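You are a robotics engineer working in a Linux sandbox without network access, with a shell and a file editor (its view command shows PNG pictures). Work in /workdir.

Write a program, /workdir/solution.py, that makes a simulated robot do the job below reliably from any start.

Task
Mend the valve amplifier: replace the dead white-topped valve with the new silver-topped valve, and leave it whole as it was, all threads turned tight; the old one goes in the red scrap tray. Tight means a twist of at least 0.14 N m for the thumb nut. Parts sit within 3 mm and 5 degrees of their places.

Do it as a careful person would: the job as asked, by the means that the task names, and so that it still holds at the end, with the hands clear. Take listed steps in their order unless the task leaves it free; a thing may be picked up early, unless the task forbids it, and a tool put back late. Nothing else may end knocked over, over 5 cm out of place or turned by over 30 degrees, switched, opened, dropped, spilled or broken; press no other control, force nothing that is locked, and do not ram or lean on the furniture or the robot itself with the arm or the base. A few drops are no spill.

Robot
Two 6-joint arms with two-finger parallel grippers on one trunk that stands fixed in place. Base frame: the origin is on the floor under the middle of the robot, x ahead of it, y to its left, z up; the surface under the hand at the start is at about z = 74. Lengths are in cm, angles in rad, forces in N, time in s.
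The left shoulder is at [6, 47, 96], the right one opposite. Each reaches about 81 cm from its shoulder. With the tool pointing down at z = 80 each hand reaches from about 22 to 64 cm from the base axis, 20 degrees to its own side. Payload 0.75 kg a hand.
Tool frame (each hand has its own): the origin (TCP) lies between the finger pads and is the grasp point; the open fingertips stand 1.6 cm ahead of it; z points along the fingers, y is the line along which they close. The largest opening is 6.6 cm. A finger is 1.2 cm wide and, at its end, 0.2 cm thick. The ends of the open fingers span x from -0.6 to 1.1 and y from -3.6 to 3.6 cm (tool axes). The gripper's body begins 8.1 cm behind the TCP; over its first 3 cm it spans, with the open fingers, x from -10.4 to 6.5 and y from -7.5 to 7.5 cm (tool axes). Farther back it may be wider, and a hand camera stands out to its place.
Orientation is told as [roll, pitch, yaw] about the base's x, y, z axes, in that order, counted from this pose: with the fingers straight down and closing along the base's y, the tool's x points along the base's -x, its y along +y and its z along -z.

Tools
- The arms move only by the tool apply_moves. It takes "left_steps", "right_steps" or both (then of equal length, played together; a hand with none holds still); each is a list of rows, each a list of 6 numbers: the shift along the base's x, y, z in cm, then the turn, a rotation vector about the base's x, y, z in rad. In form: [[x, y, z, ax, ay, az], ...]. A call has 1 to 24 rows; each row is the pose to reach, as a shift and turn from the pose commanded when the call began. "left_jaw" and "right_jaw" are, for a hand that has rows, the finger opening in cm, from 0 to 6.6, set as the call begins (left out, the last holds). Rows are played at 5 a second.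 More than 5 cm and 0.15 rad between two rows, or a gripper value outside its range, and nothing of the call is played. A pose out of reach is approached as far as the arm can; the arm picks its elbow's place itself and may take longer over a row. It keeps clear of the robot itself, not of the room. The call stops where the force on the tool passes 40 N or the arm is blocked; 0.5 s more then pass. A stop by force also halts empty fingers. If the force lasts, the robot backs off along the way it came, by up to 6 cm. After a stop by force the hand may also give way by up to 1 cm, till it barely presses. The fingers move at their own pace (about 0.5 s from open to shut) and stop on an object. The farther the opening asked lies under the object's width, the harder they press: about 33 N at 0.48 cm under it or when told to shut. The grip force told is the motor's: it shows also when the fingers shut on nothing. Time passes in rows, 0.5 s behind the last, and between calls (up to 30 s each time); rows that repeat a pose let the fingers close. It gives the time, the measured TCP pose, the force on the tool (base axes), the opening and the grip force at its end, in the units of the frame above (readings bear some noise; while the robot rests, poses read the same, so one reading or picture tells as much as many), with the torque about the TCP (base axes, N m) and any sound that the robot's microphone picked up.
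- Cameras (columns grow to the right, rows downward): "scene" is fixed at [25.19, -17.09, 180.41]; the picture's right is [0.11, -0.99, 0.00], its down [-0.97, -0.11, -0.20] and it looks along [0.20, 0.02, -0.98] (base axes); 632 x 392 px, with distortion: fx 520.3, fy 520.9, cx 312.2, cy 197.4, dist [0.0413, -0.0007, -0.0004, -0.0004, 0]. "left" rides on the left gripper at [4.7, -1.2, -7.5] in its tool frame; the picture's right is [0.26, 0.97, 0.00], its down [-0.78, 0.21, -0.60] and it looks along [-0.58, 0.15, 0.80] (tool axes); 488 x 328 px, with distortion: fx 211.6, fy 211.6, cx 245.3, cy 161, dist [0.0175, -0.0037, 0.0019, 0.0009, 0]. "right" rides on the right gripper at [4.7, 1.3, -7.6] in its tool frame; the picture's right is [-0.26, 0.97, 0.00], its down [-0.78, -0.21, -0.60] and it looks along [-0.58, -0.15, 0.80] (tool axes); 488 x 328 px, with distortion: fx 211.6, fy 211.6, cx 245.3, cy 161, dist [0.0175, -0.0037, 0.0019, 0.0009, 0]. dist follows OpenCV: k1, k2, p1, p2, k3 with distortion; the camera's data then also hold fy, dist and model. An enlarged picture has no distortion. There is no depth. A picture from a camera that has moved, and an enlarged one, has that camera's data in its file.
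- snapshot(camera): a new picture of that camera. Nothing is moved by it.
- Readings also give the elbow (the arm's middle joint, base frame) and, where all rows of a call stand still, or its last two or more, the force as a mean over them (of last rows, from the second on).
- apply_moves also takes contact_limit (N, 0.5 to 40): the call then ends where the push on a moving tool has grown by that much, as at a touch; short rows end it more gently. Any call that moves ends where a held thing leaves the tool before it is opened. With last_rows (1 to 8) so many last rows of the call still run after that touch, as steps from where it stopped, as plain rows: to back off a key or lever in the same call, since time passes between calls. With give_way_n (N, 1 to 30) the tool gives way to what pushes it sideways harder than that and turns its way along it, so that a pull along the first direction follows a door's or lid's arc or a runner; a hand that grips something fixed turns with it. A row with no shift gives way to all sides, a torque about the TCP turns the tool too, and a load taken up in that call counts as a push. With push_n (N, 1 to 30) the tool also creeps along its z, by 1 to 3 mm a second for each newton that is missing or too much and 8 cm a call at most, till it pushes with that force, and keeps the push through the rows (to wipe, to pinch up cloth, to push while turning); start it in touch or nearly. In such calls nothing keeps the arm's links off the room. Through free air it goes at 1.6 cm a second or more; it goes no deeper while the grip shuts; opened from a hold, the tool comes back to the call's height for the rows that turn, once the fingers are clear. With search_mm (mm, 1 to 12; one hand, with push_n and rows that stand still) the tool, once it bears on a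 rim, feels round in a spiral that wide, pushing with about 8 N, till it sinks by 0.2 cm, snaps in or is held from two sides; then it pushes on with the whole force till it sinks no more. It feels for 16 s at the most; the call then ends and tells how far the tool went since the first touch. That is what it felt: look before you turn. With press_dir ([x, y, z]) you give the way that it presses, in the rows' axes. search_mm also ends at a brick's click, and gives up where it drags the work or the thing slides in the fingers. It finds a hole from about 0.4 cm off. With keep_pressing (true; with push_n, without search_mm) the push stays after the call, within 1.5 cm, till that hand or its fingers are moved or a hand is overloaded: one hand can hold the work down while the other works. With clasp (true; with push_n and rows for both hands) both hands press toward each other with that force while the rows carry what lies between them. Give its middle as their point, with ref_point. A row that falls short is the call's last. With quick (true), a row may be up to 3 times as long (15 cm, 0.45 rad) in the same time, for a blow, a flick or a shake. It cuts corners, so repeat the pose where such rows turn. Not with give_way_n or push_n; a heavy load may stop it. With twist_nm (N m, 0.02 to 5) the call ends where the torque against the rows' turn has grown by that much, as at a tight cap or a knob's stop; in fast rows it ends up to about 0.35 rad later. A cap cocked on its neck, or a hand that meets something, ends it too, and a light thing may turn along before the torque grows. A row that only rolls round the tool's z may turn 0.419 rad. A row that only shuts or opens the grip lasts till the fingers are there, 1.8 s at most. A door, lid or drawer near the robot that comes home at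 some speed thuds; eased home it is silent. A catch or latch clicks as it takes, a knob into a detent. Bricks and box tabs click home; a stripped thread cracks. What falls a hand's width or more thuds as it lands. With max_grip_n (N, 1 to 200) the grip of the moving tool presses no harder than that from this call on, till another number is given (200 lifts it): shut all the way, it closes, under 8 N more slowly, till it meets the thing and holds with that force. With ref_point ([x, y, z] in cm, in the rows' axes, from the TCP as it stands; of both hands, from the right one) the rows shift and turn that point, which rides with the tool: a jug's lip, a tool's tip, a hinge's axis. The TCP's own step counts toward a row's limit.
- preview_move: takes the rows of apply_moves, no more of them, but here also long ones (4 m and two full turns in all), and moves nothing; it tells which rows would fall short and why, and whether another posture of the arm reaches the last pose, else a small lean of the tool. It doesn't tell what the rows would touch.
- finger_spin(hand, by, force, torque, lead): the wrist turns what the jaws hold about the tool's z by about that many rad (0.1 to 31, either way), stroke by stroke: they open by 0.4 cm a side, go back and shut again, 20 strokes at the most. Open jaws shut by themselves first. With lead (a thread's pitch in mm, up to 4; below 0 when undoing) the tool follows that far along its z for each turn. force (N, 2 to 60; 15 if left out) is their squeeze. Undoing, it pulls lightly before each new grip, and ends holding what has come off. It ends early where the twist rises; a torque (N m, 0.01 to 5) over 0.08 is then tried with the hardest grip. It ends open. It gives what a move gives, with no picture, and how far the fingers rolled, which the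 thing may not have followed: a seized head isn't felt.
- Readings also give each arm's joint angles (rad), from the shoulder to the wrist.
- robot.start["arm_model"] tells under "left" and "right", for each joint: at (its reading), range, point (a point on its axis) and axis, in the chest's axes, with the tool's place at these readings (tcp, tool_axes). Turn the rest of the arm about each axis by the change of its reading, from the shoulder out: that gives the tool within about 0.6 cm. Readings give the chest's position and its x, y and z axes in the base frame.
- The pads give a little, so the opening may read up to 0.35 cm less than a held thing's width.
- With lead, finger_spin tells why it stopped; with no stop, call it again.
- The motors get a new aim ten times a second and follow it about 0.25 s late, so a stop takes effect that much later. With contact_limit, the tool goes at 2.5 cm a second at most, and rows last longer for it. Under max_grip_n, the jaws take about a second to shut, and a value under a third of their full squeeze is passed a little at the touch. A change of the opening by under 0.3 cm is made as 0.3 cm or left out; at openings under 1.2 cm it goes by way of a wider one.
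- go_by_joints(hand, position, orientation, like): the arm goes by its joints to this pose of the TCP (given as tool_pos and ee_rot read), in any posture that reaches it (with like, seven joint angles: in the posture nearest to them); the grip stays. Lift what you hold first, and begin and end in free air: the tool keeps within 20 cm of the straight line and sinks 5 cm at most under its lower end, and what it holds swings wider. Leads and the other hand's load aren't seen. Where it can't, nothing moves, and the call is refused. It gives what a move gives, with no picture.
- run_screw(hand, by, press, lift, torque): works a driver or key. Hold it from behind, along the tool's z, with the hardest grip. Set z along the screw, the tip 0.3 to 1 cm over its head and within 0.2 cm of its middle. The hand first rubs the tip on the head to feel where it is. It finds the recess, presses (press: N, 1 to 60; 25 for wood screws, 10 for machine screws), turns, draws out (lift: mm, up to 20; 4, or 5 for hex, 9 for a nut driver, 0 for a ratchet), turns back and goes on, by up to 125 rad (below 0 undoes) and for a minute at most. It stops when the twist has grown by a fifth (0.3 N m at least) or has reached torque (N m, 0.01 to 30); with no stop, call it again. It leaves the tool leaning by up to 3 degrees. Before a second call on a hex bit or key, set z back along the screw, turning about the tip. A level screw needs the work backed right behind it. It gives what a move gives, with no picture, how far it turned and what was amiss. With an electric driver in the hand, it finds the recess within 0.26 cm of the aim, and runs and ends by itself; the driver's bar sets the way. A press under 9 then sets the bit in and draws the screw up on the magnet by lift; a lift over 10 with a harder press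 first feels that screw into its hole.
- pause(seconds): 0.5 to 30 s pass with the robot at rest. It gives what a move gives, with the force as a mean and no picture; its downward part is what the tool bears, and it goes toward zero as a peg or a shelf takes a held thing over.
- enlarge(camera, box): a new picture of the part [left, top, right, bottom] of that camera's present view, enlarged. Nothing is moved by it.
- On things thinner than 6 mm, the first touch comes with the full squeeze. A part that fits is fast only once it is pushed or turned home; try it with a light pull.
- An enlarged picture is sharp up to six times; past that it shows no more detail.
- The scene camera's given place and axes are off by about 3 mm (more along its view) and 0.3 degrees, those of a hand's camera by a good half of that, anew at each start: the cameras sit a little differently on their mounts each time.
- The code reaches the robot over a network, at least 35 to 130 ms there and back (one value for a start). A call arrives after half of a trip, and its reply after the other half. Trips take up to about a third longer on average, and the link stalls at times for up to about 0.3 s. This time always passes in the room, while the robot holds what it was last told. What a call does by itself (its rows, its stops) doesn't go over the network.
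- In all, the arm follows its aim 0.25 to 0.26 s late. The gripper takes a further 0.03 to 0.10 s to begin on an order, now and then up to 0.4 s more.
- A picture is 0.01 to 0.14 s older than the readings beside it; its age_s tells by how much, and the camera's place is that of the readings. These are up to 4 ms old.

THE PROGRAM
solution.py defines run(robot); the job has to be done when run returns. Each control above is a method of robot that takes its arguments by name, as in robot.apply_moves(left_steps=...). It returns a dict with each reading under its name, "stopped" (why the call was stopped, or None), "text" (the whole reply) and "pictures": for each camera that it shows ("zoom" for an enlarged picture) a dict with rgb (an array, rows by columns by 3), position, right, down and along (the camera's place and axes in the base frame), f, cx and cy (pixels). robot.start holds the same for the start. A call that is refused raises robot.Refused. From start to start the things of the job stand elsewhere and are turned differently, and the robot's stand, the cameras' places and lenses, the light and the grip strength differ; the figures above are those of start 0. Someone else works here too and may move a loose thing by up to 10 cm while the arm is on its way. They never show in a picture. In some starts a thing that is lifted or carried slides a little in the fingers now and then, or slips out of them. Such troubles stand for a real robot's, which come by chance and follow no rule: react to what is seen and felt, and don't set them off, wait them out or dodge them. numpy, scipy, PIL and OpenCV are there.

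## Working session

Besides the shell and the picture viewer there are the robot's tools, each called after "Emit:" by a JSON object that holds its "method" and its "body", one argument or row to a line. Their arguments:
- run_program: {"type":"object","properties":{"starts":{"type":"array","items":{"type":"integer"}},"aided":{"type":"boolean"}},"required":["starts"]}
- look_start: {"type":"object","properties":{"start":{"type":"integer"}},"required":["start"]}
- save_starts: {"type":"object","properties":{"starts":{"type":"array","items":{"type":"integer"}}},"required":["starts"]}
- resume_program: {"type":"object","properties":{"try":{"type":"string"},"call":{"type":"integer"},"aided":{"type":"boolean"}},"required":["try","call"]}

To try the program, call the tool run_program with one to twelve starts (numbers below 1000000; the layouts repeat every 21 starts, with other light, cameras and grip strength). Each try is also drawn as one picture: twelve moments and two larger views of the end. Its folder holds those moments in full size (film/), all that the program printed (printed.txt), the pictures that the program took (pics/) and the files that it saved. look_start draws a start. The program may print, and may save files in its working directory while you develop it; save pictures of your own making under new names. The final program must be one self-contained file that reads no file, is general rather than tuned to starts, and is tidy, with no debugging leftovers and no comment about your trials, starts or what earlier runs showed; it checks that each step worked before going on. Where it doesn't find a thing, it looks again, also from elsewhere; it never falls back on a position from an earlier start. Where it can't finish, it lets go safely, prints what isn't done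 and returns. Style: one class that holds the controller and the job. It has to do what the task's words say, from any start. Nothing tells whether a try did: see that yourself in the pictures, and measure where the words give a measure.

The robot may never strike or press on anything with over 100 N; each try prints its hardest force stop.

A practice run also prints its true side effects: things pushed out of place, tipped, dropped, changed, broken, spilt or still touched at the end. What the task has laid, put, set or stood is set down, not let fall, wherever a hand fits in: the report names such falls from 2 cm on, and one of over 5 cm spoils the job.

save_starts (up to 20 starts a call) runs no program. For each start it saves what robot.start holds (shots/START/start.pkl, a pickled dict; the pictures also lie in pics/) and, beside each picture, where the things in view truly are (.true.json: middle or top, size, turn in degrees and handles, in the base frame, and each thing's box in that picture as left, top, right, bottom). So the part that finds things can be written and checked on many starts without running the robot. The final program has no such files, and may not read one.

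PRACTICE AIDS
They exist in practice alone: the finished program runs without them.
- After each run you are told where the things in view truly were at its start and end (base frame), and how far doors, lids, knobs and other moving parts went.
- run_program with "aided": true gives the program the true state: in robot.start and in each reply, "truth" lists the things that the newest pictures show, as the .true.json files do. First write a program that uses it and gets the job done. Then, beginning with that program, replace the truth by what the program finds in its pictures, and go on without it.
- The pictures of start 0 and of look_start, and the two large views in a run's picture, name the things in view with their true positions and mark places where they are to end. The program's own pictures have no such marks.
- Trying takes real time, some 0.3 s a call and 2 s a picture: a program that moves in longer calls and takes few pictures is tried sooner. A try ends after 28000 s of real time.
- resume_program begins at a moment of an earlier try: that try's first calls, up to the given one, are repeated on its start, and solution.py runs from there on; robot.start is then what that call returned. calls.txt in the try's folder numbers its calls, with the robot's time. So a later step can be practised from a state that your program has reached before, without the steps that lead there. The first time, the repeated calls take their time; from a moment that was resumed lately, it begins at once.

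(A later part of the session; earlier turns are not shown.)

```bash
cd /workdir; cat src/d_vision.py; cat dev/ctl.py
```

```text
# ------------------------------------------------------------------------------------------------ vision
# A view is an undistorted picture with its focal length f, its centre c and the camera's pose T.
# Screens are pairs of a shape and its pose that may hide what is looked for.

def camera_pose(picture):
    axes = np.c_[picture['right'], picture['down'], picture['along']]
    return pose(picture['position'], Rotation.from_matrix(axes).as_matrix())


def make_view(picture, T):
    return Record(image=cv2.GaussianBlur(picture['rgb'].astype(np.float32), (0, 0), .7), f=picture['f'],
                  c=np.array([picture['cx'], picture['cy']]), T=T, maps={})


def project(view, points):
    return points[..., :2] / np.maximum(points[..., 2:], .5) * view.f + view.c


def on_level(view, pixels, z):
    rays = np.c_[(pixels - view.c) / view.f, np.ones(len(pixels))] @ view.T[:3, :3].T
    return view.T[:3, 3] + rays * (z - view.T[2, 3]) / np.minimum(rays[:, 2:], -1e-3)


def in_sight(view, points, screens, margin=3):
    """Which points lie within the picture and behind no screen."""
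    ahead = moved(inv(view.T), points)
    pixels = project(view, ahead)
    inside = (pixels > margin) & (pixels < np.array(view.image.shape[1::-1]) - 1 - margin)
    seen = (ahead[:, 2] > 1) & inside.all(1)
    for body, T in screens:
        seen[seen] = ~hidden(body, moved(inv(T), points[seen]), moved(inv(T), view.T[:3, 3]), .02)
    return seen


def outline(body, T, view, screens=(), margin=3):
    """The edge samples of a shape that a view should show, with their pixels, normals and weights."""
    M = inv(view.T) @ T
    eye, E = inv(M)[:3, 3], body.edges
    point, tangent, first, second, radius = E[:, :3], E[:, 3:6], E[:, 6:9], E[:, 9:12], E[:, 12:13]
    sight, middle = unit(point - eye), unit(first + second)
    a, b, along = (first * sight).sum(1), (second * sight).sum(1), (tangent * sight).sum(1)
    side = ~first.any(1)
    rim, fold = side | (a * b < 0), (a < -.08) & (b < -.08) & (E[:, 13] > 0)
    out = unit(np.cross(tangent, sight))
    out *= np.where(side | ((out * middle).sum(1) > 0), 1, -1)[:, None]
    sine = np.clip(radius / norm(np.cross(point - eye, tangent), axis=1, keepdims=True), -.9, .9)
    out = out * np.sqrt(1 - sine ** 2) - sine * unit(sight - tangent * along[:, None])
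    point = point + radius * np.where(rim[:, None], out, middle)
    keep = np.flatnonzero((rim | fold) & (np.abs(along) < .97))
    keep = keep[in_sight(view, moved(T, point[keep]), screens, margin)]
    keep = keep[~hidden(body, point[keep], eye, -.03, E[keep, 15])]
    ahead = moved(M, point[keep])
    pixels = project(view, ahead)
    run = (project(view, ahead + .01 * tangent[keep] @ M[:3, :3].T) - pixels) / .01
    return Record(points=point[keep], pixels=pixels, normals=unit(run) @ [[0, 1], [-1, 0]],
                  weights=np.minimum(1, (norm(run, axis=1) * E[keep, 14] / 3) ** 2))


def crossings(view, edge, reach):
    """Where the three clearest edges cross each sample's normal, and how clear they are."""
    steps = np.arange(-reach - 2, reach + 3.)
    across = edge.normals[:, None, None] * steps[:, None]
    along = (edge.normals @ [[0, 1], [-1, 0]])[:, None, None] * np.array([-2, 0, 2])[:, None, None]
    pixels = (edge.pixels[:, None, None] + across + along).astype(np.float32).reshape(len(across), -1, 2)
    profile = cv2.remap(view.image, pixels, None, cv2.INTER_LINEAR, borderMode=cv2.BORDER_REPLICATE)
    profile = profile.reshape(len(across), 3, -1, 3).mean(1)
    slope = norm(profile[:, 2:] - profile[:, :-2], axis=2)
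    a, b, c = slope[:, :-2], slope[:, 1:-1], slope[:, 2:]
    power = np.where((b >= a) & (b > c), b / (10 + .06 * norm(profile[:, 2:-2], axis=2)), 0)
    place = steps[2:-2] + np.clip(.5 * (a - c) / np.minimum(a - 2 * b + c, -1e-6), -.5, .5)
    best = np.argsort(-power, axis=1)[:, :3]
    power = np.take_along_axis(power, best, 1)
    return np.take_along_axis(place, best, 1), np.where(power > .35, power ** 2 / (1 + power ** 2), 0)


def fit(body, guess, cov, views, screens=(), about=np.zeros(3), reaches=(6, 3), start=None):
    """Pull a shape onto the edges of some views. The score is the share of its outline that is found."""
    T, prior = guess if start is None else start, np.linalg.inv(cov)
    for reach in reaches:
        rows = []
        for view in views:
            edge, M = outline(body, T, view, screens), inv(view.T) @ T
            if len(edge.points):
                ahead = moved(M, edge.points)
                pull = np.c_[edge.normals, -(edge.normals * ahead[:, :2]).sum(1) / ahead[:, 2]]
                pull = pull * (view.f / ahead[:, 2:]) @ M[:3, :3]
                rows.append((np.c_[pull, np.cross(edge.points - about, pull)], edge.weights[:, None],
                             *crossings(view, edge, reach)))
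        if not rows:
            return Record(T=T, cov=cov, score=0, support=0, surprise=0)
        J, weights, place, power = map(np.vstack, zip(*rows))
        strayed, step = offset(T, guess, about), np.zeros(6)
        for blur in np.geomspace(reach * .6, max(.6, reach * .15), 8):
            match = power * np.exp(-.5 * ((place - (J @ step)[:, None]) / blur) ** 2)
            match *= weights / (match.sum(1, keepdims=True) + .08) / (4 * max(blur, 1) ** 2)
            information = J.T @ (J * match.sum(1, keepdims=True)) + prior
            step = np.linalg.solve(information, J.T @ (match * place).sum(1) - prior @ strayed)
        T = nudged(T, step, about)
    found = (weights * power * np.exp(-.5 * ((place - (J @ step)[:, None]) / 1.2) ** 2)).max(1).sum()
    strayed = offset(T, guess, about)
    return Record(T=T, cov=np.linalg.inv(information), score=found / (weights.sum() + 2), support=weights.sum(),
                  surprise=np.sqrt(strayed @ prior @ strayed))


def edge_maps(view, blur):
    """For twelve directions, how much nearer each pixel is to such an edge than its surroundings are."""
    if blur not in view.maps:
        image = cv2.GaussianBlur(view.image, (0, 0), .8)
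        gx, gy = cv2.Sobel(image, cv2.CV_32F, 1, 0) / 4, cv2.Sobel(image, cv2.CV_32F, 0, 1) / 4
        xx, xy, yy = (gx * gx).sum(2), (gx * gy).sum(2), (gy * gy).sum(2)
        power = (xx + yy) / (8 + .05 * norm(image, axis=2)) ** 2
        angle, maps = .5 * np.arctan2(2 * xy, xx - yy), []
        for k in range(12):
            near = (power / (1 + power) * np.cos(angle - k * np.pi / 12) ** 24).astype(np.float32)
            near = cv2.GaussianBlur(cv2.dilate(near, np.ones((blur | 1, blur | 1), np.uint8)), (0, 0), blur * .6)
            maps.append(np.pad(near - .7 * cv2.GaussianBlur(near, (0, 0), blur * 2.5), 1))
        view.maps[blur] = np.array(maps)
    return view.maps[blur]


def rate(view, edge, T, steps, about, blur):
    """How well an outline, nudged by each of many steps, lies on the view's edges."""
    pick = np.linspace(0, len(edge.points) - 1, min(200, len(edge.points))).astype(int)
    M, (height, width) = inv(view.T) @ T, view.image.shape[:2]
    turns = (M[:3, :3] @ Rotation.from_rotvec(steps[:, 3:]).as_matrix()).transpose(0, 2, 1)
    pixels = project(view, (edge.points[pick] - about) @ turns + moved(M, about + steps[:, :3])[:, None]) + 1.5
    angle = np.arctan2(edge.normals[pick, 1], edge.normals[pick, 0]) + (steps[:, 3:] @ M[2, :3])[:, None]
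    values = edge_maps(view, blur)[np.round(angle * 12 / np.pi).astype(int) % 12,
                                   np.clip(pixels[..., 1], 0, height + 1).astype(int),
                                   np.clip(pixels[..., 0], 0, width + 1).astype(int)]
    return values @ edge.weights[pick] / (edge.weights[pick].sum() + 2)


def match(body, guess, cov, view, screens=(), about=np.zeros(3), tries=1200):
    """Like fit, but from the best of many poses drawn round the guess, so as not to stick on a wrong edge."""
    edge, starts = outline(body, guess, view, screens, margin=-30), [guess]
    if len(edge.points) >= 12:
        spread, random = np.linalg.cholesky(cov).T, np.random.default_rng(0)
        draws = random.normal(size=(tries, 6)) * 1.3
        for blur, stride in zip((7, 7, 4, 4, 2, 2), .35 * .7 ** np.arange(6)):
            merit = rate(view, edge, guess, draws @ spread, about, blur) - .004 * (draws ** 2).sum(1)
            best = draws[np.argsort(-merit)[:50]]
            jitter = random.normal(size=(300, 6)) * random.uniform(.2, 1, (300, 1)) * stride
            draws = np.vstack([best, np.repeat(best, 6, axis=0) + jitter])
        starts += [nudged(guess, draw @ spread, about) for draw in best[[0, 10, 40]]]
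    fits = [fit(body, guess, cov * 4, [view], screens, about, (5, 3), start) for start in starts]
    return max(fits, key=lambda found: found.score - .005 * found.surprise ** 2)


def chroma(view):
    """The logarithms of red and blue over green."""
    logs = np.log(view.image + 10)
    return logs[..., ::2] - logs[..., 1:2]


def tint(view, colour):
    """How much of a chroma each pixel has, from 0 to 1."""
    colour = np.array(colour) / np.dot(colour, colour)
    along, across = np.moveaxis((chroma(view) - view.cast) @ np.c_[colour, colour @ [[0, 1], [-1, 0]]], 2, 0)
    return (np.clip(along, 0, 1) * np.exp(-(across / (.35 * np.maximum(along, .6))) ** 2)).astype(np.float32)


from model import *
import pickle,time
np.set_printoptions(precision=2,suppress=True,linewidth=200)
TICK=2*np.pi/4096
def turn(yaw): return rot([0,0,yaw])
def gap(G,T): return np.r_[G[:3,3]-T[:3,3],rvec(G[:3,:3]@T[:3,:3].T)]
def shifted(T,d): return pose(T[:3,3]+d[:3],T[:3,:3] if len(d)==3 else rot(d[3:])@T[:3,:3])
class Ctl:
    def __init__(s,robot):
        s.robot=robot; s.now=robot.start; s.hands={}
        for n in('left','right'):
            p=s.now['pictures'][n]
            h=NS(name=n,arm=Arm(s.now,n),aim=None,mount=inv(tool(s.now,n))@campose(p),lens=NS(f=p['f'],c=np.array([p['cx'],p['cy']]),size=np.array(p['rgb'].shape[1::-1])),
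                 x=np.zeros(21),P=np.diag(np.r_[[.012,.025,.03,.03,.04,.03],[0,.015,.015,.02,.03,0],[.4,.4,.3],[.003,.004,.005,.008,.008,.01]]**2),bias=np.zeros(6),way=np.zeros(6),held=None)
            h.seen=joints(s.now,n); s.hands[n]=h
        s.L,s.R=s.hands['left'],s.hands['right']; s.nv=0
    def call(s,name,**k):
        r=getattr(s.robot,name)(**k)
        if 'time' in r and 'left_tool_pos' in r: s.now=r
        return r
    def q(s,h): return joints(s.now,h.name)
    def width(s,h): return s.now[h.name+'_grip_width']
    def loads(s,h,q):
        T,J=h.arm.fk(q,True)
        return -(J[2]+np.cross(J[3:].T,-8*T[:3,2])[:,2])/np.array([1,50,30,12,12,1e9])
    def bent(s,h,q): return q+h.x[:6]+h.x[6:12]*s.loads(h,q)+h.x[15:]
    def where(s,h,q=None):
        return shifted(h.arm.fk(s.bent(h,s.q(h) if q is None else q)),h.x[12:15])
    def solve(s,h,G,q=None):
        q=s.q(h) if q is None else q; b=s.bent(h,q)
        b=h.arm.ik(shifted(G,-h.x[12:15]),b)
        for _ in range(3): q=q+b-s.bent(h,q)
        return q
    def lag(s,h,q,way):
        g=s.loads(h,q)
        return -g*[0,.020,.009,.002,.002,0]+way*(np.array([.0025,.004,.003,.0025,.004,.003])+np.abs(g)*[0,.0125,.003,.001,.001,0])+h.bias
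    def anchor(s,h):
        q=s.q(h); T=h.arm.fk(q+s.lag(h,q,0*h.way)-h.bias)
        s.call('go_by_joints',hand=h.name,position=list(T[:3,3]),orientation=list(Rot.from_matrix(T[:3,:3]@DOWN).as_euler('xyz')))
        h.aim=T; h.cmd=h.arm.ik(T,q); h.bias=np.zeros(6); h.way=np.zeros(6)
    def play(s,h,cmds,**k):
        for i in range(0,len(cmds),24):
            Ts=[h.arm.fk(c) for c in cmds[i:i+24]]
            r=s.call('apply_moves',**{h.name+'_steps':[list(gap(T,h.aim)) for T in Ts]},**k)
            h.aim=Ts[-1]; h.cmd=cmds[i:i+24][-1]
            if r['stopped'] or 'short' in r['text']:
                print('STOP',r['text'].replace('\n',' | ')[-400:],r['stopped']); break
        return r
    def follow(s,h,qs,**k):
        cmds=[]; last=s.q(h); prev=h.cmd
        for q in qs:
            h.way=np.where(np.abs(q-last)>.0012,np.sign(q-last),h.way); last=np.where(np.abs(q-last)>.0012,q,last)
            c=q+s.lag(h,q,h.way); d=gap(h.arm.fk(c),h.arm.fk(prev))
            n=int(max(np.linalg.norm(d[:3])/4.5,np.linalg.norm(d[3:])/.135))+1
            cmds+=[prev+(c-prev)*(i+1)/n for i in range(n)]; prev=c
        return s.play(h,cmds,**k)
    def move(s,h,*Gs,step=3.,**k):
        T=s.where(h); q=s.q(h); qs=[]
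        for G in Gs:
            d=gap(G,T); n=int(max(np.linalg.norm(d[:3])/step,np.linalg.norm(d[3:])/min(.12,step*.08)))+1
            for i in range(n): q=s.solve(h,shifted(T,d*(i+1)/n),q); qs.append(q)
            T=G
        miss=gap(G,s.where(h,q))
        if np.abs(miss[:3]).max()>.1: print('OUT OF REACH',miss); raise RuntimeError('reach')
        return s.follow(h,qs,**k)
    def swing(s,h,G,**k):
        q0=s.q(h); q1=s.solve(h,G); n=int(np.abs(q1-q0).max()/.1)+1
        return s.follow(h,[q0+(q1-q0)*(i+1)/n for i in range(n)],**k)
    def jaw(s,h,w,n=3,**k):
        return s.play(h,[h.cmd]*n,**{h.name+'_jaw':w},**k)
    def view(s,h,box=None,around=None,radius=None):
        if around is not None:
            c=moved(inv(s.where(h)@h.mount),around); u=c[:2]/c[2]*h.lens.f+h.lens.c
            half=np.clip(radius/c[2]*h.lens.f,h.lens.size[1]/12,h.lens.size[1]/2)*h.lens.size/h.lens.size[1]
            u=np.clip(u,half,h.lens.size-half); box=np.r_[u-half,u+half]
        box=np.r_[0,0,h.lens.size] if box is None else box
        v=make_view(s.call('enlarge',camera=h.name,box=[int(round(b)) for b in box])['pictures']['zoom'])
        v.T=s.where(h)@h.mount; v.n=s.robot.n-1
        s.robot.note(view=h.name,T=v.T,tool=s.where(h),w=s.width(h),f=v.f,c=v.c,nv=s.nv); cv2.imwrite(f'v{s.nv:03d}.png',v.rgb[:,:,::-1]); v.nv=s.nv; s.nv+=1
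        return v
    def blockers(s,h):
        T=s.where(h); b=[(finger_solids(s.width(h)),T)]
        if h.held: b.append((h.held.shape,T@h.held.grip))
        return b
    def calibrate(s,h):
        v=s.view(h,[122,50,366,214]); v.T=h.mount; sh=finger_lines(s.width(h)); about=h.mount[:3,3]; sig=[.17,.17,.17,.002,.002,.002]
        f=max((fit(sh,np.eye(4),[v],sig,(5,3),about=about,start=T) for T in search(sh,np.eye(4),v,np.diag(sig)[:,:3],about=about,tries=600)),key=lambda f:f.score)
        print('mount',h.name,f.off[:3],f.score); h.mount=inv(f.T)@h.mount
    def locate(s,h,views,sh=None,show=True):
        sh=sh or s.shape; q=s.q(h)
        keep=np.r_[np.ones(15),np.full(6,.97*np.exp(-np.linalg.norm(q-h.seen)/.5))]
        h.x=h.x*keep; h.P=h.P*np.outer(keep,keep)+np.diag((1-keep**2)*np.r_[np.zeros(15),.003,.004,.005,.008,.008,.01]**2); h.seen=q
        T,J=h.arm.fk(s.bent(h,q),True); Ra=s.amp[:3,:3]
        J=np.vstack([J[:3]+np.cross(J[3:].T,s.amp[:3,3]-T[:3,3]).T,J[3:]])
        H=np.c_[J,J*s.loads(h,q),np.eye(6)[:,:3],J]; H=-np.vstack([Ra.T@H[:3],Ra.T@H[3:]])
        S=H@h.P@H.T+np.diag([.03,.03,.03,.001,.001,.001])**2
        for v in views: v.T=s.where(h)@h.mount
        b=s.blockers(h)
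        c=search(sh,s.amp,views[0],np.linalg.cholesky(S)*1.5,b,tries=1500,keep=3)
        f=max((fit(sh,s.amp,views[:1],S*4,(5,3),b,start=x) for x in c+[s.amp]),key=lambda f:f.score-.005*f.far**2)
        if len(views)>1: f=fit(sh,s.amp,views,S*4,(6,3),b,start=f.T)
        before=s.where(h); true=s.amp@inv(f.T)@before
        if f.score>.4:
            K=h.P@H.T@np.linalg.inv(S); h.P=h.P-K@(S-f.cov)@K.T
            for _ in range(3):
                D=inv(s.amp)@s.where(h)@inv(true)@s.amp
                h.x=h.x+K@np.r_[D[:3,3],rvec(D[:3,:3])]
        d=gap(true,before)
        print(f'  v{views[0].nv} locate {f.score:.2f} n{f.n} far {f.far*2:.1f}',d[:3],np.degrees(d[3:]),'resid',gap(true,s.where(h))[:3])
        for v in views: v.T=s.where(h)@h.mount; s.robot.note(nv=v.nv,Tfit=true@h.mount,score=f.score)
        if show: cv2.imwrite(f'd{views[0].nv:03d}.png',draw(views[0],[(sh,s.amp)],s.blockers(h)))
        return f
    def save(s,name):
        st={k:v for k,v in s.__dict__.items() if k not in('robot',)}; st['now']={k:v for k,v in s.now.items() if k!='pictures'}
        st['calls']=s.robot.n-1+getattr(s,'base',0); pickle.dump(st,open(f'state_{name}.pkl','wb')); print('CHECKPOINT',name,'call',st['calls'])
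    @classmethod
    def resume(c,robot,path):
        s=c.__new__(c); s.__dict__.update(pickle.load(open(path,'rb'))); s.robot=robot; s.base=s.calls; return s
    def facing(s,h,p,lean=0.,yaw=None,heading=None):
        """Tool pose at p: leaning by lean toward heading, turned by yaw."""
        d=np.array(p[:2])-h.arm.pt[0,:2]; out=np.arctan2(d[1],d[0]); yaw=out if yaw is None else yaw; heading=yaw if heading is None else heading
        return pose(p,rot(lean*np.array([np.sin(heading),-np.cos(heading),0]))@turn(yaw)@DOWN)
    def roll(s,h,to,step=.4,**k):
        n=int(abs(to-h.cmd[5])/step)+1; c=h.cmd.copy()
        return s.play(h,[c+np.eye(6)[5]*(to-c[5])*(i+1)/n for i in range(n)],**k)
    def twist(s,h): return float(np.dot(s.now[h.name+'_torque'],s.where(h)[:3,2]))
```

```bash
cd /workdir; cat dev/model.py; cat dev/P.json; cat dev/kin.py; cat dev/log.py
```

```text
from vis import *
import os
P0=dict(dx0=-4,dx1=9.5,dy=13,dz=3.6,dr=.25,pz0=.5,pz1=3.3,pz1y=12.7,px=-4.03,
 lx0=5.4,lx1=7.9,ly0=3.45,ly1=11,lz=9,rx0=5.4,rx1=7.9,ry0=-11.4,ry1=-5.35,rz=8,
 cx=6.8,cy=-.8,cr=1.2,cz=9,kz=2,k1=6.24,k2=1.76,kr=.9,kl=1.1,cw=2.8,cl=9,ct=13.5,cb=3.7,crr=.1,ccr=.4,nr=1.1,nh=.25,nz=14.9,ny=7.8,nb=.5,
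 bx=0,by=-22.2,bw=2.4,bl=2.55,bz=2,fl=3.85,fz=.4,hr=1.1,br=.1,bc=.4,bf=2.4)
if os.path.exists('/workdir/dev/P.json'): P0.update(json.load(open('/workdir/dev/P.json')))
def chassis(p):
    p=NS(**p)
    return (box([p.dx0,-p.dy,0],[p.dx1,p.dy,p.dz],p.dr)
     +marks(line([p.px,-12.5,p.pz1],[p.px,12.5,p.pz1],-EX,-EX),*[line([p.px,y,.7],[p.px,y,3.1],-EX,-EX) for y in(-p.pz1y,p.pz1y)])
     +box([p.lx0,p.ly0,p.dz],[p.lx1,p.ly1,p.lz])+box([p.rx0,p.ry0,p.dz],[p.rx1,p.ry1,p.rz])
     +[(np.zeros((0,15)),box(lo,hi)[0][1]) for lo,hi in (([4.2,4.3,3.6],[9.1,10.2,p.lz-.5]),([4.2,-10.8,3.6],[9.1,-5.9,p.rz-.5]))]
     +rod([p.cx,p.cy,p.dz],p.cr,p.cz-p.dz,r=.05,n=24)
     +rod([p.dx0,p.k1,p.kz],p.kr,p.kl,-EX,r=.08,crease=False,n=20)+rod([p.dx0,p.k2,p.kz],p.kr,p.kl,-EX,r=.08,crease=False,n=20))
def cage(p):
    p=NS(**p)
    return box([-p.cw,-p.cl,p.cb],[p.cw,p.cl,p.ct],p.crr,p.ccr,bottom=True)
def nut(p,c):
    p=NS(**p); c=np.array(c,float)
    return rod(c+[0,0,p.nb],p.nr,p.nz-13.5-p.nb,r=.05,bottom=True,step=.15)+marks(ring(c+[0,0,p.nz-13.5],p.nh,flat=True,n=16))
def block(p):
    p=NS(**p)
    return placed(box([-p.bw,-p.bl,p.fz],[p.bw,p.bl,p.bz],p.br,p.bc)+box([-p.bf,-p.fl,0],[p.bf,p.fl,p.fz],.05,upright=False)+marks(ring([0,0,p.bz],p.hr,flat=True)),pose([p.bx,p.by,0]))
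def whole(p): return shape(chassis(p),cage(p),nut(p,[0,p['ny'],13.5]),nut(p,[0,-p['ny'],13.5]),block(p))
def finger_mask(view,h):
    import numpy as np
    polys=[[(0,200),(60,178),(178,124),(190,143),(162,328),(0,328)],[(312,88),(488,90),(488,328),(430,320),(312,112)]]
    m=np.zeros(view.img.shape[:2],np.uint8)
    for q in polys:
        q=(np.array(q)-[245.9,161.4])/213.2*view.f+view.c
        cv2.fillPoly(m,[q.astype(np.int32)],1)
    view.mask=cv2.dilate(m,np.ones((9,9),np.uint8))
def finger_lines(w):
    E=[]
    for s in(1,-1):
        m=np.array([1,s,1]); o=np.array([0,s*w/2,0])
        for a,b in(([-.05,-.007,1.672],[.7,-.007,1.66]),([-.207,.007,1.527],[-1.462,.355,-2]),([.829,.329,1.55],[1.316,1.308,-.8])):
            E.append(line(a*m+o,b*m+o,unit(EX-EZ),unit(EX-EZ),step=.1))
    return shape(marks(*E))
def finger_solids(w,g=.08):
    out=[]
    for s in(1,-1):
        m=np.array([1,s,1]); o=np.array([0,s*w/2,0])
        tip=[[-.16,0,1.68],[.85,0,1.68],[.85,.27,1.68],[-.16,.27,1.68],[-2.7,.5,-5.5],[2.3,.5,-5.5],[2.3,3.3,-5.5],[-2.7,3.3,-5.5]]
        knuckle=[[x,y,z] for x,z in((2,-3.4),(2.85,-4.3),(3.1,-5.3),(3.1,-6.8),(-2.7,-6.8),(-2.7,-5.5)) for y in(.25,3.3)]
        for pts in(tip,knuckle):
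            S=hull(np.array(pts)*m+o); S[:,3]-=g; out.append((np.zeros((0,15)),S))
    return shape(out)
{"dx0": -4.024375531281013, "dx1": 9.517476006592585, "dy": 13.001061743514311, "dz": 3.7979436772575204, "dr": 0.3238505029732057, "pz0": 0.5, "pz1": 3.6851038215641956, "pz1y": 12.818186989896047, "px": -4.03, "lx0": 5.238752395711875, "lx1": 7.761965264384022, "ly0": 3.4026519664713732, "ly1": 11.003497784507449, "lz": 9.487606802136366, "rx0": 5.227244995424448, "rx1": 7.757157154111504, "ry0": -11.191594028158553, "ry1": -5.2205276392067805, "rz": 8.295132824043014, "cx": 6.814593715553787, "cy": -0.7868711760985109, "cr": 1.2643090786444133, "cz": 8.559475714668881, "kz": 2.5398618065059684, "k1": 6.202486055939701, "k2": 1.798688694656729, "kr": 0.8405667036019725, "kl": 1.1286446654425561, "cw": 2.8, "cl": 9, "ct": 13.5, "cb": 3.8068762051495932, "crr": -0.054212587180000625, "ccr": 0.37388613419396294, "nr": 1.0710478399111156, "nh": 0.25339403376925973, "nz": 14.964324559440655, "ny": 7.8, "nb": 0.44193225943601916, "bx": -0.2507683741660186, "by": -22.0275029490439, "bw": 2.3795751552860485, "bl": 2.3788759052775634, "bz": 2.2556446455871684, "fl": 3.793494952308285, "fz": 0.6326326563424823, "hr": 1.0986756251123575, "br": 0.012933732150377486, "bc": 0.22301907118614808, "bf": 2.390893707616663}import numpy as np
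from scipy.spatial.transform import Rotation as Rot
DOWN=np.diag([-1.,1.,-1.])
def rot(v): return Rot.from_rotvec(v).as_matrix()
def rvec(R): return Rot.from_matrix(R).as_rotvec()
def pose(p=(0,0,0),R=None):
    T=np.eye(4); T[:3,3]=p
    if R is not None: T[:3,:3]=R
    return T
def inv(T):
    return pose(-T[:3,:3].T@T[:3,3],T[:3,:3].T)
def tool(r,h):
    return pose(r[h+'_tool_pos'],Rot.from_euler('xyz',r[h+'_ee_rot']).as_matrix()@DOWN)
def campose(p):
    return pose(p['position'],Rot.from_matrix(np.c_[p['right'],p['down'],p['along']]).as_matrix())
J6=[0,1,3,4,5,6]
class Arm:
    def __init__(s,start,h):
        m=start['arm_model'][h]
        C=pose(start['chest position'],np.array(start['chest axes']).T)
        s.at=np.array(m['at'])[J6]; s.rng=np.array(m['range'])[J6]
        s.pt=np.array(m['point'])[J6]@C[:3,:3].T+C[:3,3]
        ax=np.array(m['axis'])[J6]@C[:3,:3].T; s.ax=ax/np.linalg.norm(ax,axis=1)[:,None]
        s.M=C@pose(m['tcp'],Rot.from_matrix(np.array(m['tool_axes']).T).as_matrix())
    def fk(s,q,jac=False):
        T=np.eye(4); A=[];P=[]
        for i in range(6):
            A.append(T[:3,:3]@s.ax[i]); P.append(T[:3,:3]@s.pt[i]+T[:3,3])
            R=rot(s.ax[i]*(q[i]-s.at[i])); T=T@pose(s.pt[i]-R@s.pt[i],R)
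        T=T@s.M
        if not jac: return T
        A=np.array(A);P=np.array(P)
        return T,np.vstack([np.cross(A,T[:3,3]-P).T,A.T])
    def ik(s,G,q):
        q=np.array(q,float)
        for _ in range(60):
            T,J=s.fk(q,True)
            e=np.r_[G[:3,3]-T[:3,3],rvec(G[:3,:3]@T[:3,:3].T)*20]
            if np.abs(e).max()<1e-4: break
            J=J*np.array([1,1,1,20,20,20])[:,None]
            d=np.linalg.solve(J.T@J+0.05*np.eye(6),J.T@e)
            q+=d*min(1,0.3/np.abs(d).max())
        return q
def joints(r,h): return np.array(r[h+'_joint angles'])[J6]
import pickle,time
class Logged:
    def __init__(s,robot):
        s.r=robot; s.start=robot.start; s.Refused=robot.Refused; s.f=open('log.pkl','wb'); s.n=0
        s.put('start',{},robot.start)
    def put(s,name,k,r):
        r=dict(r); r.pop('text',None) if name in('apply_moves',) and not r.get('stopped') and 0 else None
        if name!='start' and r.get('pictures'):
            r['pictures']={c:{a:b for a,b in p.items() if a!='rgb'} for c,p in r['pictures'].items()}
        pickle.dump((s.n,name,k,r),s.f); s.f.flush(); s.n+=1
    def note(s,**k):
        pickle.dump((s.n-1,'note',k,{}),s.f); s.f.flush()
    def __getattr__(s,name):
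        def f(**k):
            t=time.time(); r=getattr(s.r,name)(**k); r['wall']=(t,time.time()); s.put(name,k,r); return r
        return f
def load(d):
    out=[]
    with open(d+'/log.pkl','rb') as f:
        while True:
            try: out.append(pickle.load(f))
            except EOFError: break
    return out
```

```bash
cd /workdir; cat solution.py; ls runs/015_start13 runs/014_start13 runs/013_start13 runs/012_start13 runs/011_start13 runs/010_start13 | head -300; cat /tmp/fit_in.py; cat /tmp/mont.py
```

```text
import sys; sys.path.insert(0,'/workdir/dev')
from ctl import *; from log import Logged
def run(robot):
    t0=time.time()
    s=Ctl.resume(Logged(robot),'/workdir/runs/014_start13/state_j.pkl'); h=s.R; L=s.L
    def rep(t): print(t,s.now['time'],s.where(h)[:3,3],s.now['right_contact_force'],s.now['right_torque'],s.width(h),s.now['stopped'],[l for l in s.now['text'].split('\n')[9:] if not l.startswith(('right_','left_','chest','right joints'))])
    def down(d=.25,n=6,F=9):
        for i in range(n):
            s.play(h,[h.arm.ik(shifted(h.aim,[0,0,-d]),h.cmd)]); rep('down')
            if d>0 and s.now['right_contact_force'][2]>F: break
    def truth(r):
        for t in r.get('truth',[]):
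            if 'dead' in t['name']: print('   ',t)
    A=s.amp[:3,3]; Y=np.pi/2
    F=lambda p,y=0:s.facing(h,np.array(p,float),yaw=Y+y)
    V=A+[0,-2.4,0]
    s.calibrate(L)
    s.move(L,s.facing(L,[30,12,97],yaw=-1.0,lean=.6),s.facing(L,[37,-1,87],yaw=-1.1,lean=1.2),step=4)
    s.locate(L,[s.view(L)])
    s.move(h,F(V+[0,0,23]),F(V+[0,0,14]),step=2); s.view(L,around=V+[0,0,8],radius=1)
    s.save('k')
    for y in(0,-22.5,-45,-10):
        y=np.radians(y)
        s.move(h,F(V+[0,0,13],y)); s.locate(h,[s.view(h)])
        s.move(h,F(V+[0,0,11.2],y),step=.5); rep('hover'); s.view(L,around=V+[0,0,5],radius=1)
        down(.4,9,18); s.view(L,around=V+[0,0,5],radius=1); truth(s.call('enlarge',camera='right',box=[0,0,488,328]))
runs/010_start13:
calls.txt
d009.png
d010.png
d011.png
d012.png
d013.png
d014.png
d015.png
d016.png
film
film.png
log.pkl
pics
printed.txt
solution.py
state_b.pkl
v009.png
v010.png
v011.png
v012.png
v013.png
v014.png
v015.png
v016.png
v017.png
v018.png

runs/011_start13:
calls.txt
d019.png
d021.png
d022.png
d024.png
d025.png
film
film.png
log.pkl
pics
printed.txt
solution.py
state_c.pkl
state_d.pkl
v019.png
v020.png
v021.png
v022.png
v023.png
v024.png
v025.png
v026.png
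v027.png
v028.png
v029.png
v030.png
v031.png
v032.png

runs/012_start13:
calls.txt
d034.png
d037.png
d040.png
d043.png
d046.png
d049.png
d052.png
film
film.png
log.pkl
pics
printed.txt
solution.py
state_e.pkl
state_f.pkl
v033.png
v034.png
v035.png
v036.png
v037.png
v038.png
v039.png
v040.png
v041.png
v042.png
v043.png
v044.png
v045.png
v046.png
v047.png
v048.png
v049.png
v050.png
v051.png
v052.png
v053.png
v054.png

runs/013_start13:
calls.txt
d034.png
d037.png
d040.png
d043.png
d046.png
d049.png
d052.png
film
film.png
log.pkl
pics
printed.txt
solution.py
state_g.pkl
state_h.pkl
v034.png
v035.png
v036.png
v037.png
v038.png
v039.png
v040.png
v041.png
v042.png
v043.png
v044.png
v045.png
v046.png
v047.png
v048.png
v049.png
v050.png
v051.png
v052.png

runs/014_start13:
calls.txt
d054.png
d058.png
d060.png
d062.png
film
film.png
log.pkl
pics
printed.txt
solution.py
state_i.pkl
state_j.pkl
v053.png
v054.png
v055.png
v056.png
v057.png
v058.png
v059.png
v060.png
v061.png
v062.png
v063.png

runs/015_start13:
calls.txt
d065.png
d067.png
d070.png
d073.png
d076.png
film
film.png
log.pkl
pics
printed.txt
solution.py
state_k.pkl
v064.png
v065.png
v066.png
v067.png
v068.png
v069.png
v070.png
v071.png
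v072.png
v073.png
v074.png
v075.png
v076.png
v077.png
v078.png
import sys; sys.path.insert(0,'/workdir/dev')
from ctl import *; from log import load; from bundle import bundle
def views(run):
    V={}
    for n,name,k,r in load('runs/'+run):
        if name=='note' and 'view' in k:
            rgb=cv2.imread(f'runs/{run}/v{k["nv"]:03d}.png')[:,:,::-1].copy()
            V[k['nv']]=NS(rgb=rgb,img=cv2.GaussianBlur(rgb.astype(np.float32),(0,0),.7),f=k['f'],c=k['c'],T=k['T'],mask=None,tool=k['tool'],w=k['w'],hand=k['view'])
    return V
p=dict(P0); p.update(rw=1.8,rl=6.6,rc=.9,rz0=11.0,rz1=11.3,rh=1.03,rs=.26,py=5.6,vy=2.4,capr=.75,capz=12.95,capc=.6,capcz=12.8,
  ir=.4,pr=.2,pz=12.4,pt=.1,orr=.45,oz=13.35,sr=.25,sz=14.6,st=.14,sor=1.65,soz=4.25,sh=.4,vr=1.4,vz=11.35,vbr=1.5,vbz=6.5,vw=8.3,pc=.87,ph=.15)
def retainer(p):
    p=NS(**p); E=box([-p.rw,-p.rl,p.rz0],[p.rw,p.rl,p.rz1],0,p.rc,bottom=True,upright=False,step=.2)[0][0]
    E=[E]+[ring([sx*(p.rw-p.rc),sy*(p.rl-p.rc),z],p.rc,f,crease=False,n=6,span=(a,a+np.pi/2)) for sx,sy,a in((1,1,0),(-1,1,np.pi/2),(-1,-1,np.pi),(1,-1,1.5*np.pi)) for z,f in((p.rz1,EZ),(p.rz0,-EZ))]
    E+=[ring([0,y,p.rz1],r,flat=True,n=n) for y,r,n in((p.vy,p.rh,24),(-p.vy,p.rh,24),(p.py,p.rs,12),(-p.py,p.rs,12))]
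    return [(np.vstack(E),box([-p.rw+.1,-p.rl+.1,p.rz0],[p.rw-.1,p.rl-.1,p.rz1])[0][1])]
def cap(p,y):
    p=NS(**p); return rod([0,y,p.rz1],p.capr,p.capcz-p.rz1,bottom=True,crease=False,n=24,step=.12)+marks(ring([0,y,p.capz],p.capc,flat=True,n=20))
def posts(p):
    p=NS(**p); o=[]
    for s in(1,-1):
        o+=rod([0,s*p.py,p.dz],p.ir,p.rz0-p.dz,n=12,step=.5)+rod([0,s*p.py,p.rz0],p.pr,p.pz-.2-p.rz0,top=False,step=.2)+marks(ring([0,s*p.py,p.pz],p.pt,flat=True,n=10))
        o+=rod([0,s*p.ny,p.dz],p.orr,p.oz-p.dz,n=16,step=.5)+rod([0,s*p.ny,p.oz],p.sr,p.sz-.15-p.oz,top=False,step=.2)+marks(ring([0,s*p.ny,p.sz],p.st,flat=True,n=10))
        o+=rod([0,s*p.vy,p.dz],p.sor,p.soz-p.dz,r=.05,sides=False,n=32)+marks(ring([0,s*p.vy,p.soz],p.sh,flat=True,n=16),*[ring([p.pc*np.cos(a),s*p.vy+p.pc*np.sin(a),p.soz],p.ph,flat=True,n=6) for a in (np.arange(8)+.5)*np.pi/4])
    return o
def valve(p,y):
    p=NS(**p); return rod([0,y,p.soz],p.vbr,p.vbz-p.soz,r=.03,bottom=True,n=32)+rod([0,y,p.vbz],p.vr,p.vz-p.vbz,r=p.vr-.01,crease=False,n=32)+marks(ring([0,y,p.vw],p.vr,n=24))
def build(p,key):
    o=chassis(p)+posts(p)+valve(p,p['vy'])
    if 'd' in key: o+=valve(p,-p['vy'])
    if 'r' in key: o+=retainer(p)
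    if 'a' in key: o+=cap(p,-p['py'])
    if 'b' in key: o+=cap(p,p['py'])
    return shape(o)
A=pose([45.7,-15,74]); G=[]
a,b,c,d=views('012_start13'),views('013_start13'),views('014_start13'),views('015_start13')
heldv=shape(rod([0,0,-2.2],1.65,8.8)); heldc=shape(rod([0,0,.2],.9,2))
def add(V,ids,key,held=None):
    v=V[ids[0]]; G.append(NS(views=[V[i] for i in ids],T=A.copy(),key=key,blockers=[(finger_solids(v.w),v.tool)]+([(held,v.tool)] if held else [])))
    for i in ids[1:]: V[i].T=V[ids[-1]].T
    v.T=V[ids[-1]].T
for i in range(34,55,3): add(a,[i,i+1,i+2],'drab')
add(b,[37,38],'drb',heldc); add(b,[43,44],'dr',heldc); add(b,[46,47,48],'dr'); add(b,[49],'dr'); add(c,[54,55],'d'); add(c,[58,59],'',heldv); add(c,[60,61],'',heldv); add(c,[62,63],'',heldv); add(d,[65],'')
if __name__=='__main__':
    names='rw rl rc rz1 rz0 rh rs capr capz capc capcz ir pr pz pt orr oz sr sz st sor soz sh vr vz vbr vbz vw pc ph'.split()
    p=bundle(build,p,names,G,rounds=(10,8,6,4,3,3),prior=.2)
    json.dump(p,open('/tmp/Pin.json','w'))
    ims=[draw(v,[(build(p,g.key),g.T)],g.blockers) for g in G for v in g.views]
    sheet([ims[i] for i in(0,1,8,10,11,13,16,19,22,26,31,33)],3,'/tmp/m.png')
import sys,cv2,numpy as np
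out=sys.argv[1]; cols=int(sys.argv[2]); fs=sys.argv[3:]
ims=[cv2.imread(f) for f in fs]
h=max(i.shape[0] for i in ims); w=max(i.shape[1] for i in ims)
rows=(len(ims)+cols-1)//cols
M=np.zeros((rows*h,cols*w,3),np.uint8)
for k,(i,f) in enumerate(zip(ims,fs)):
    i=i.copy()
    cv2.putText(i,f.split('/')[-1][:-4],(3,14),0,0.5,(0,255,255),1)
    M[k//cols*h:k//cols*h+i.shape[0],k%cols*w:k%cols*w+i.shape[1]]=i
cv2.imwrite(out,M)
```

View /workdir/runs/015_start13/film.png

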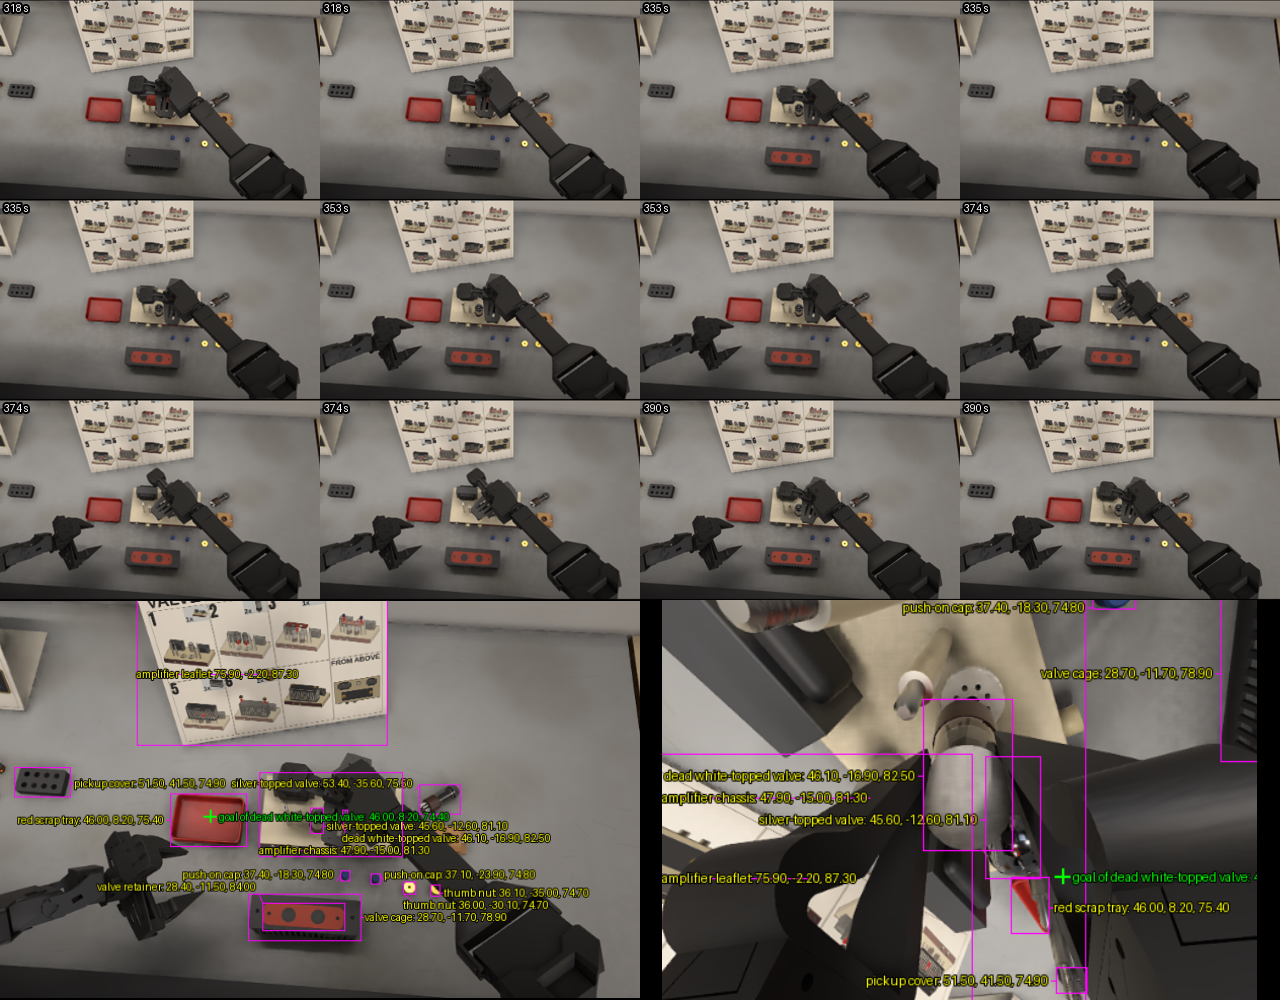

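```bash
cd /workdir; python3 /tmp/mont.py /tmp/m.png 4 runs/010_start13/v009.png runs/010_start13/v010.png runs/010_start13/v011.png runs/010_start13/v013.png runs/010_start13/v016.png runs/011_start13/v019.png runs/011_start13/v022.png runs/011_start13/v024.png runs/011_start13/v026.png runs/011_start13/v027.png runs/011_start13/v029.png runs/011_start13/v031.png runs/013_start13/v034.png runs/013_start13/v037.png runs/013_start13/v039.png runs/013_start13/v049.png; python3 /tmp/mont.py /tmp/m2.png 4 runs/013_start13/v051.png runs/013_start13/v052.png runs/014_start13/v054.png runs/014_start13/v055.png runs/014_start13/v056.png runs/014_start13/v057.png runs/014_start13/v058.png runs/014_start13/v059.png runs/014_start13/v060.png runs/014_start13/v061.png runs/015_start13/v064.png runs/015_start13/v065.png runs/015_start13/v066.png runs/015_start13/v068.png runs/015_start13/v069.png runs/015_start13/v071.png
```

```text
(no output)
```

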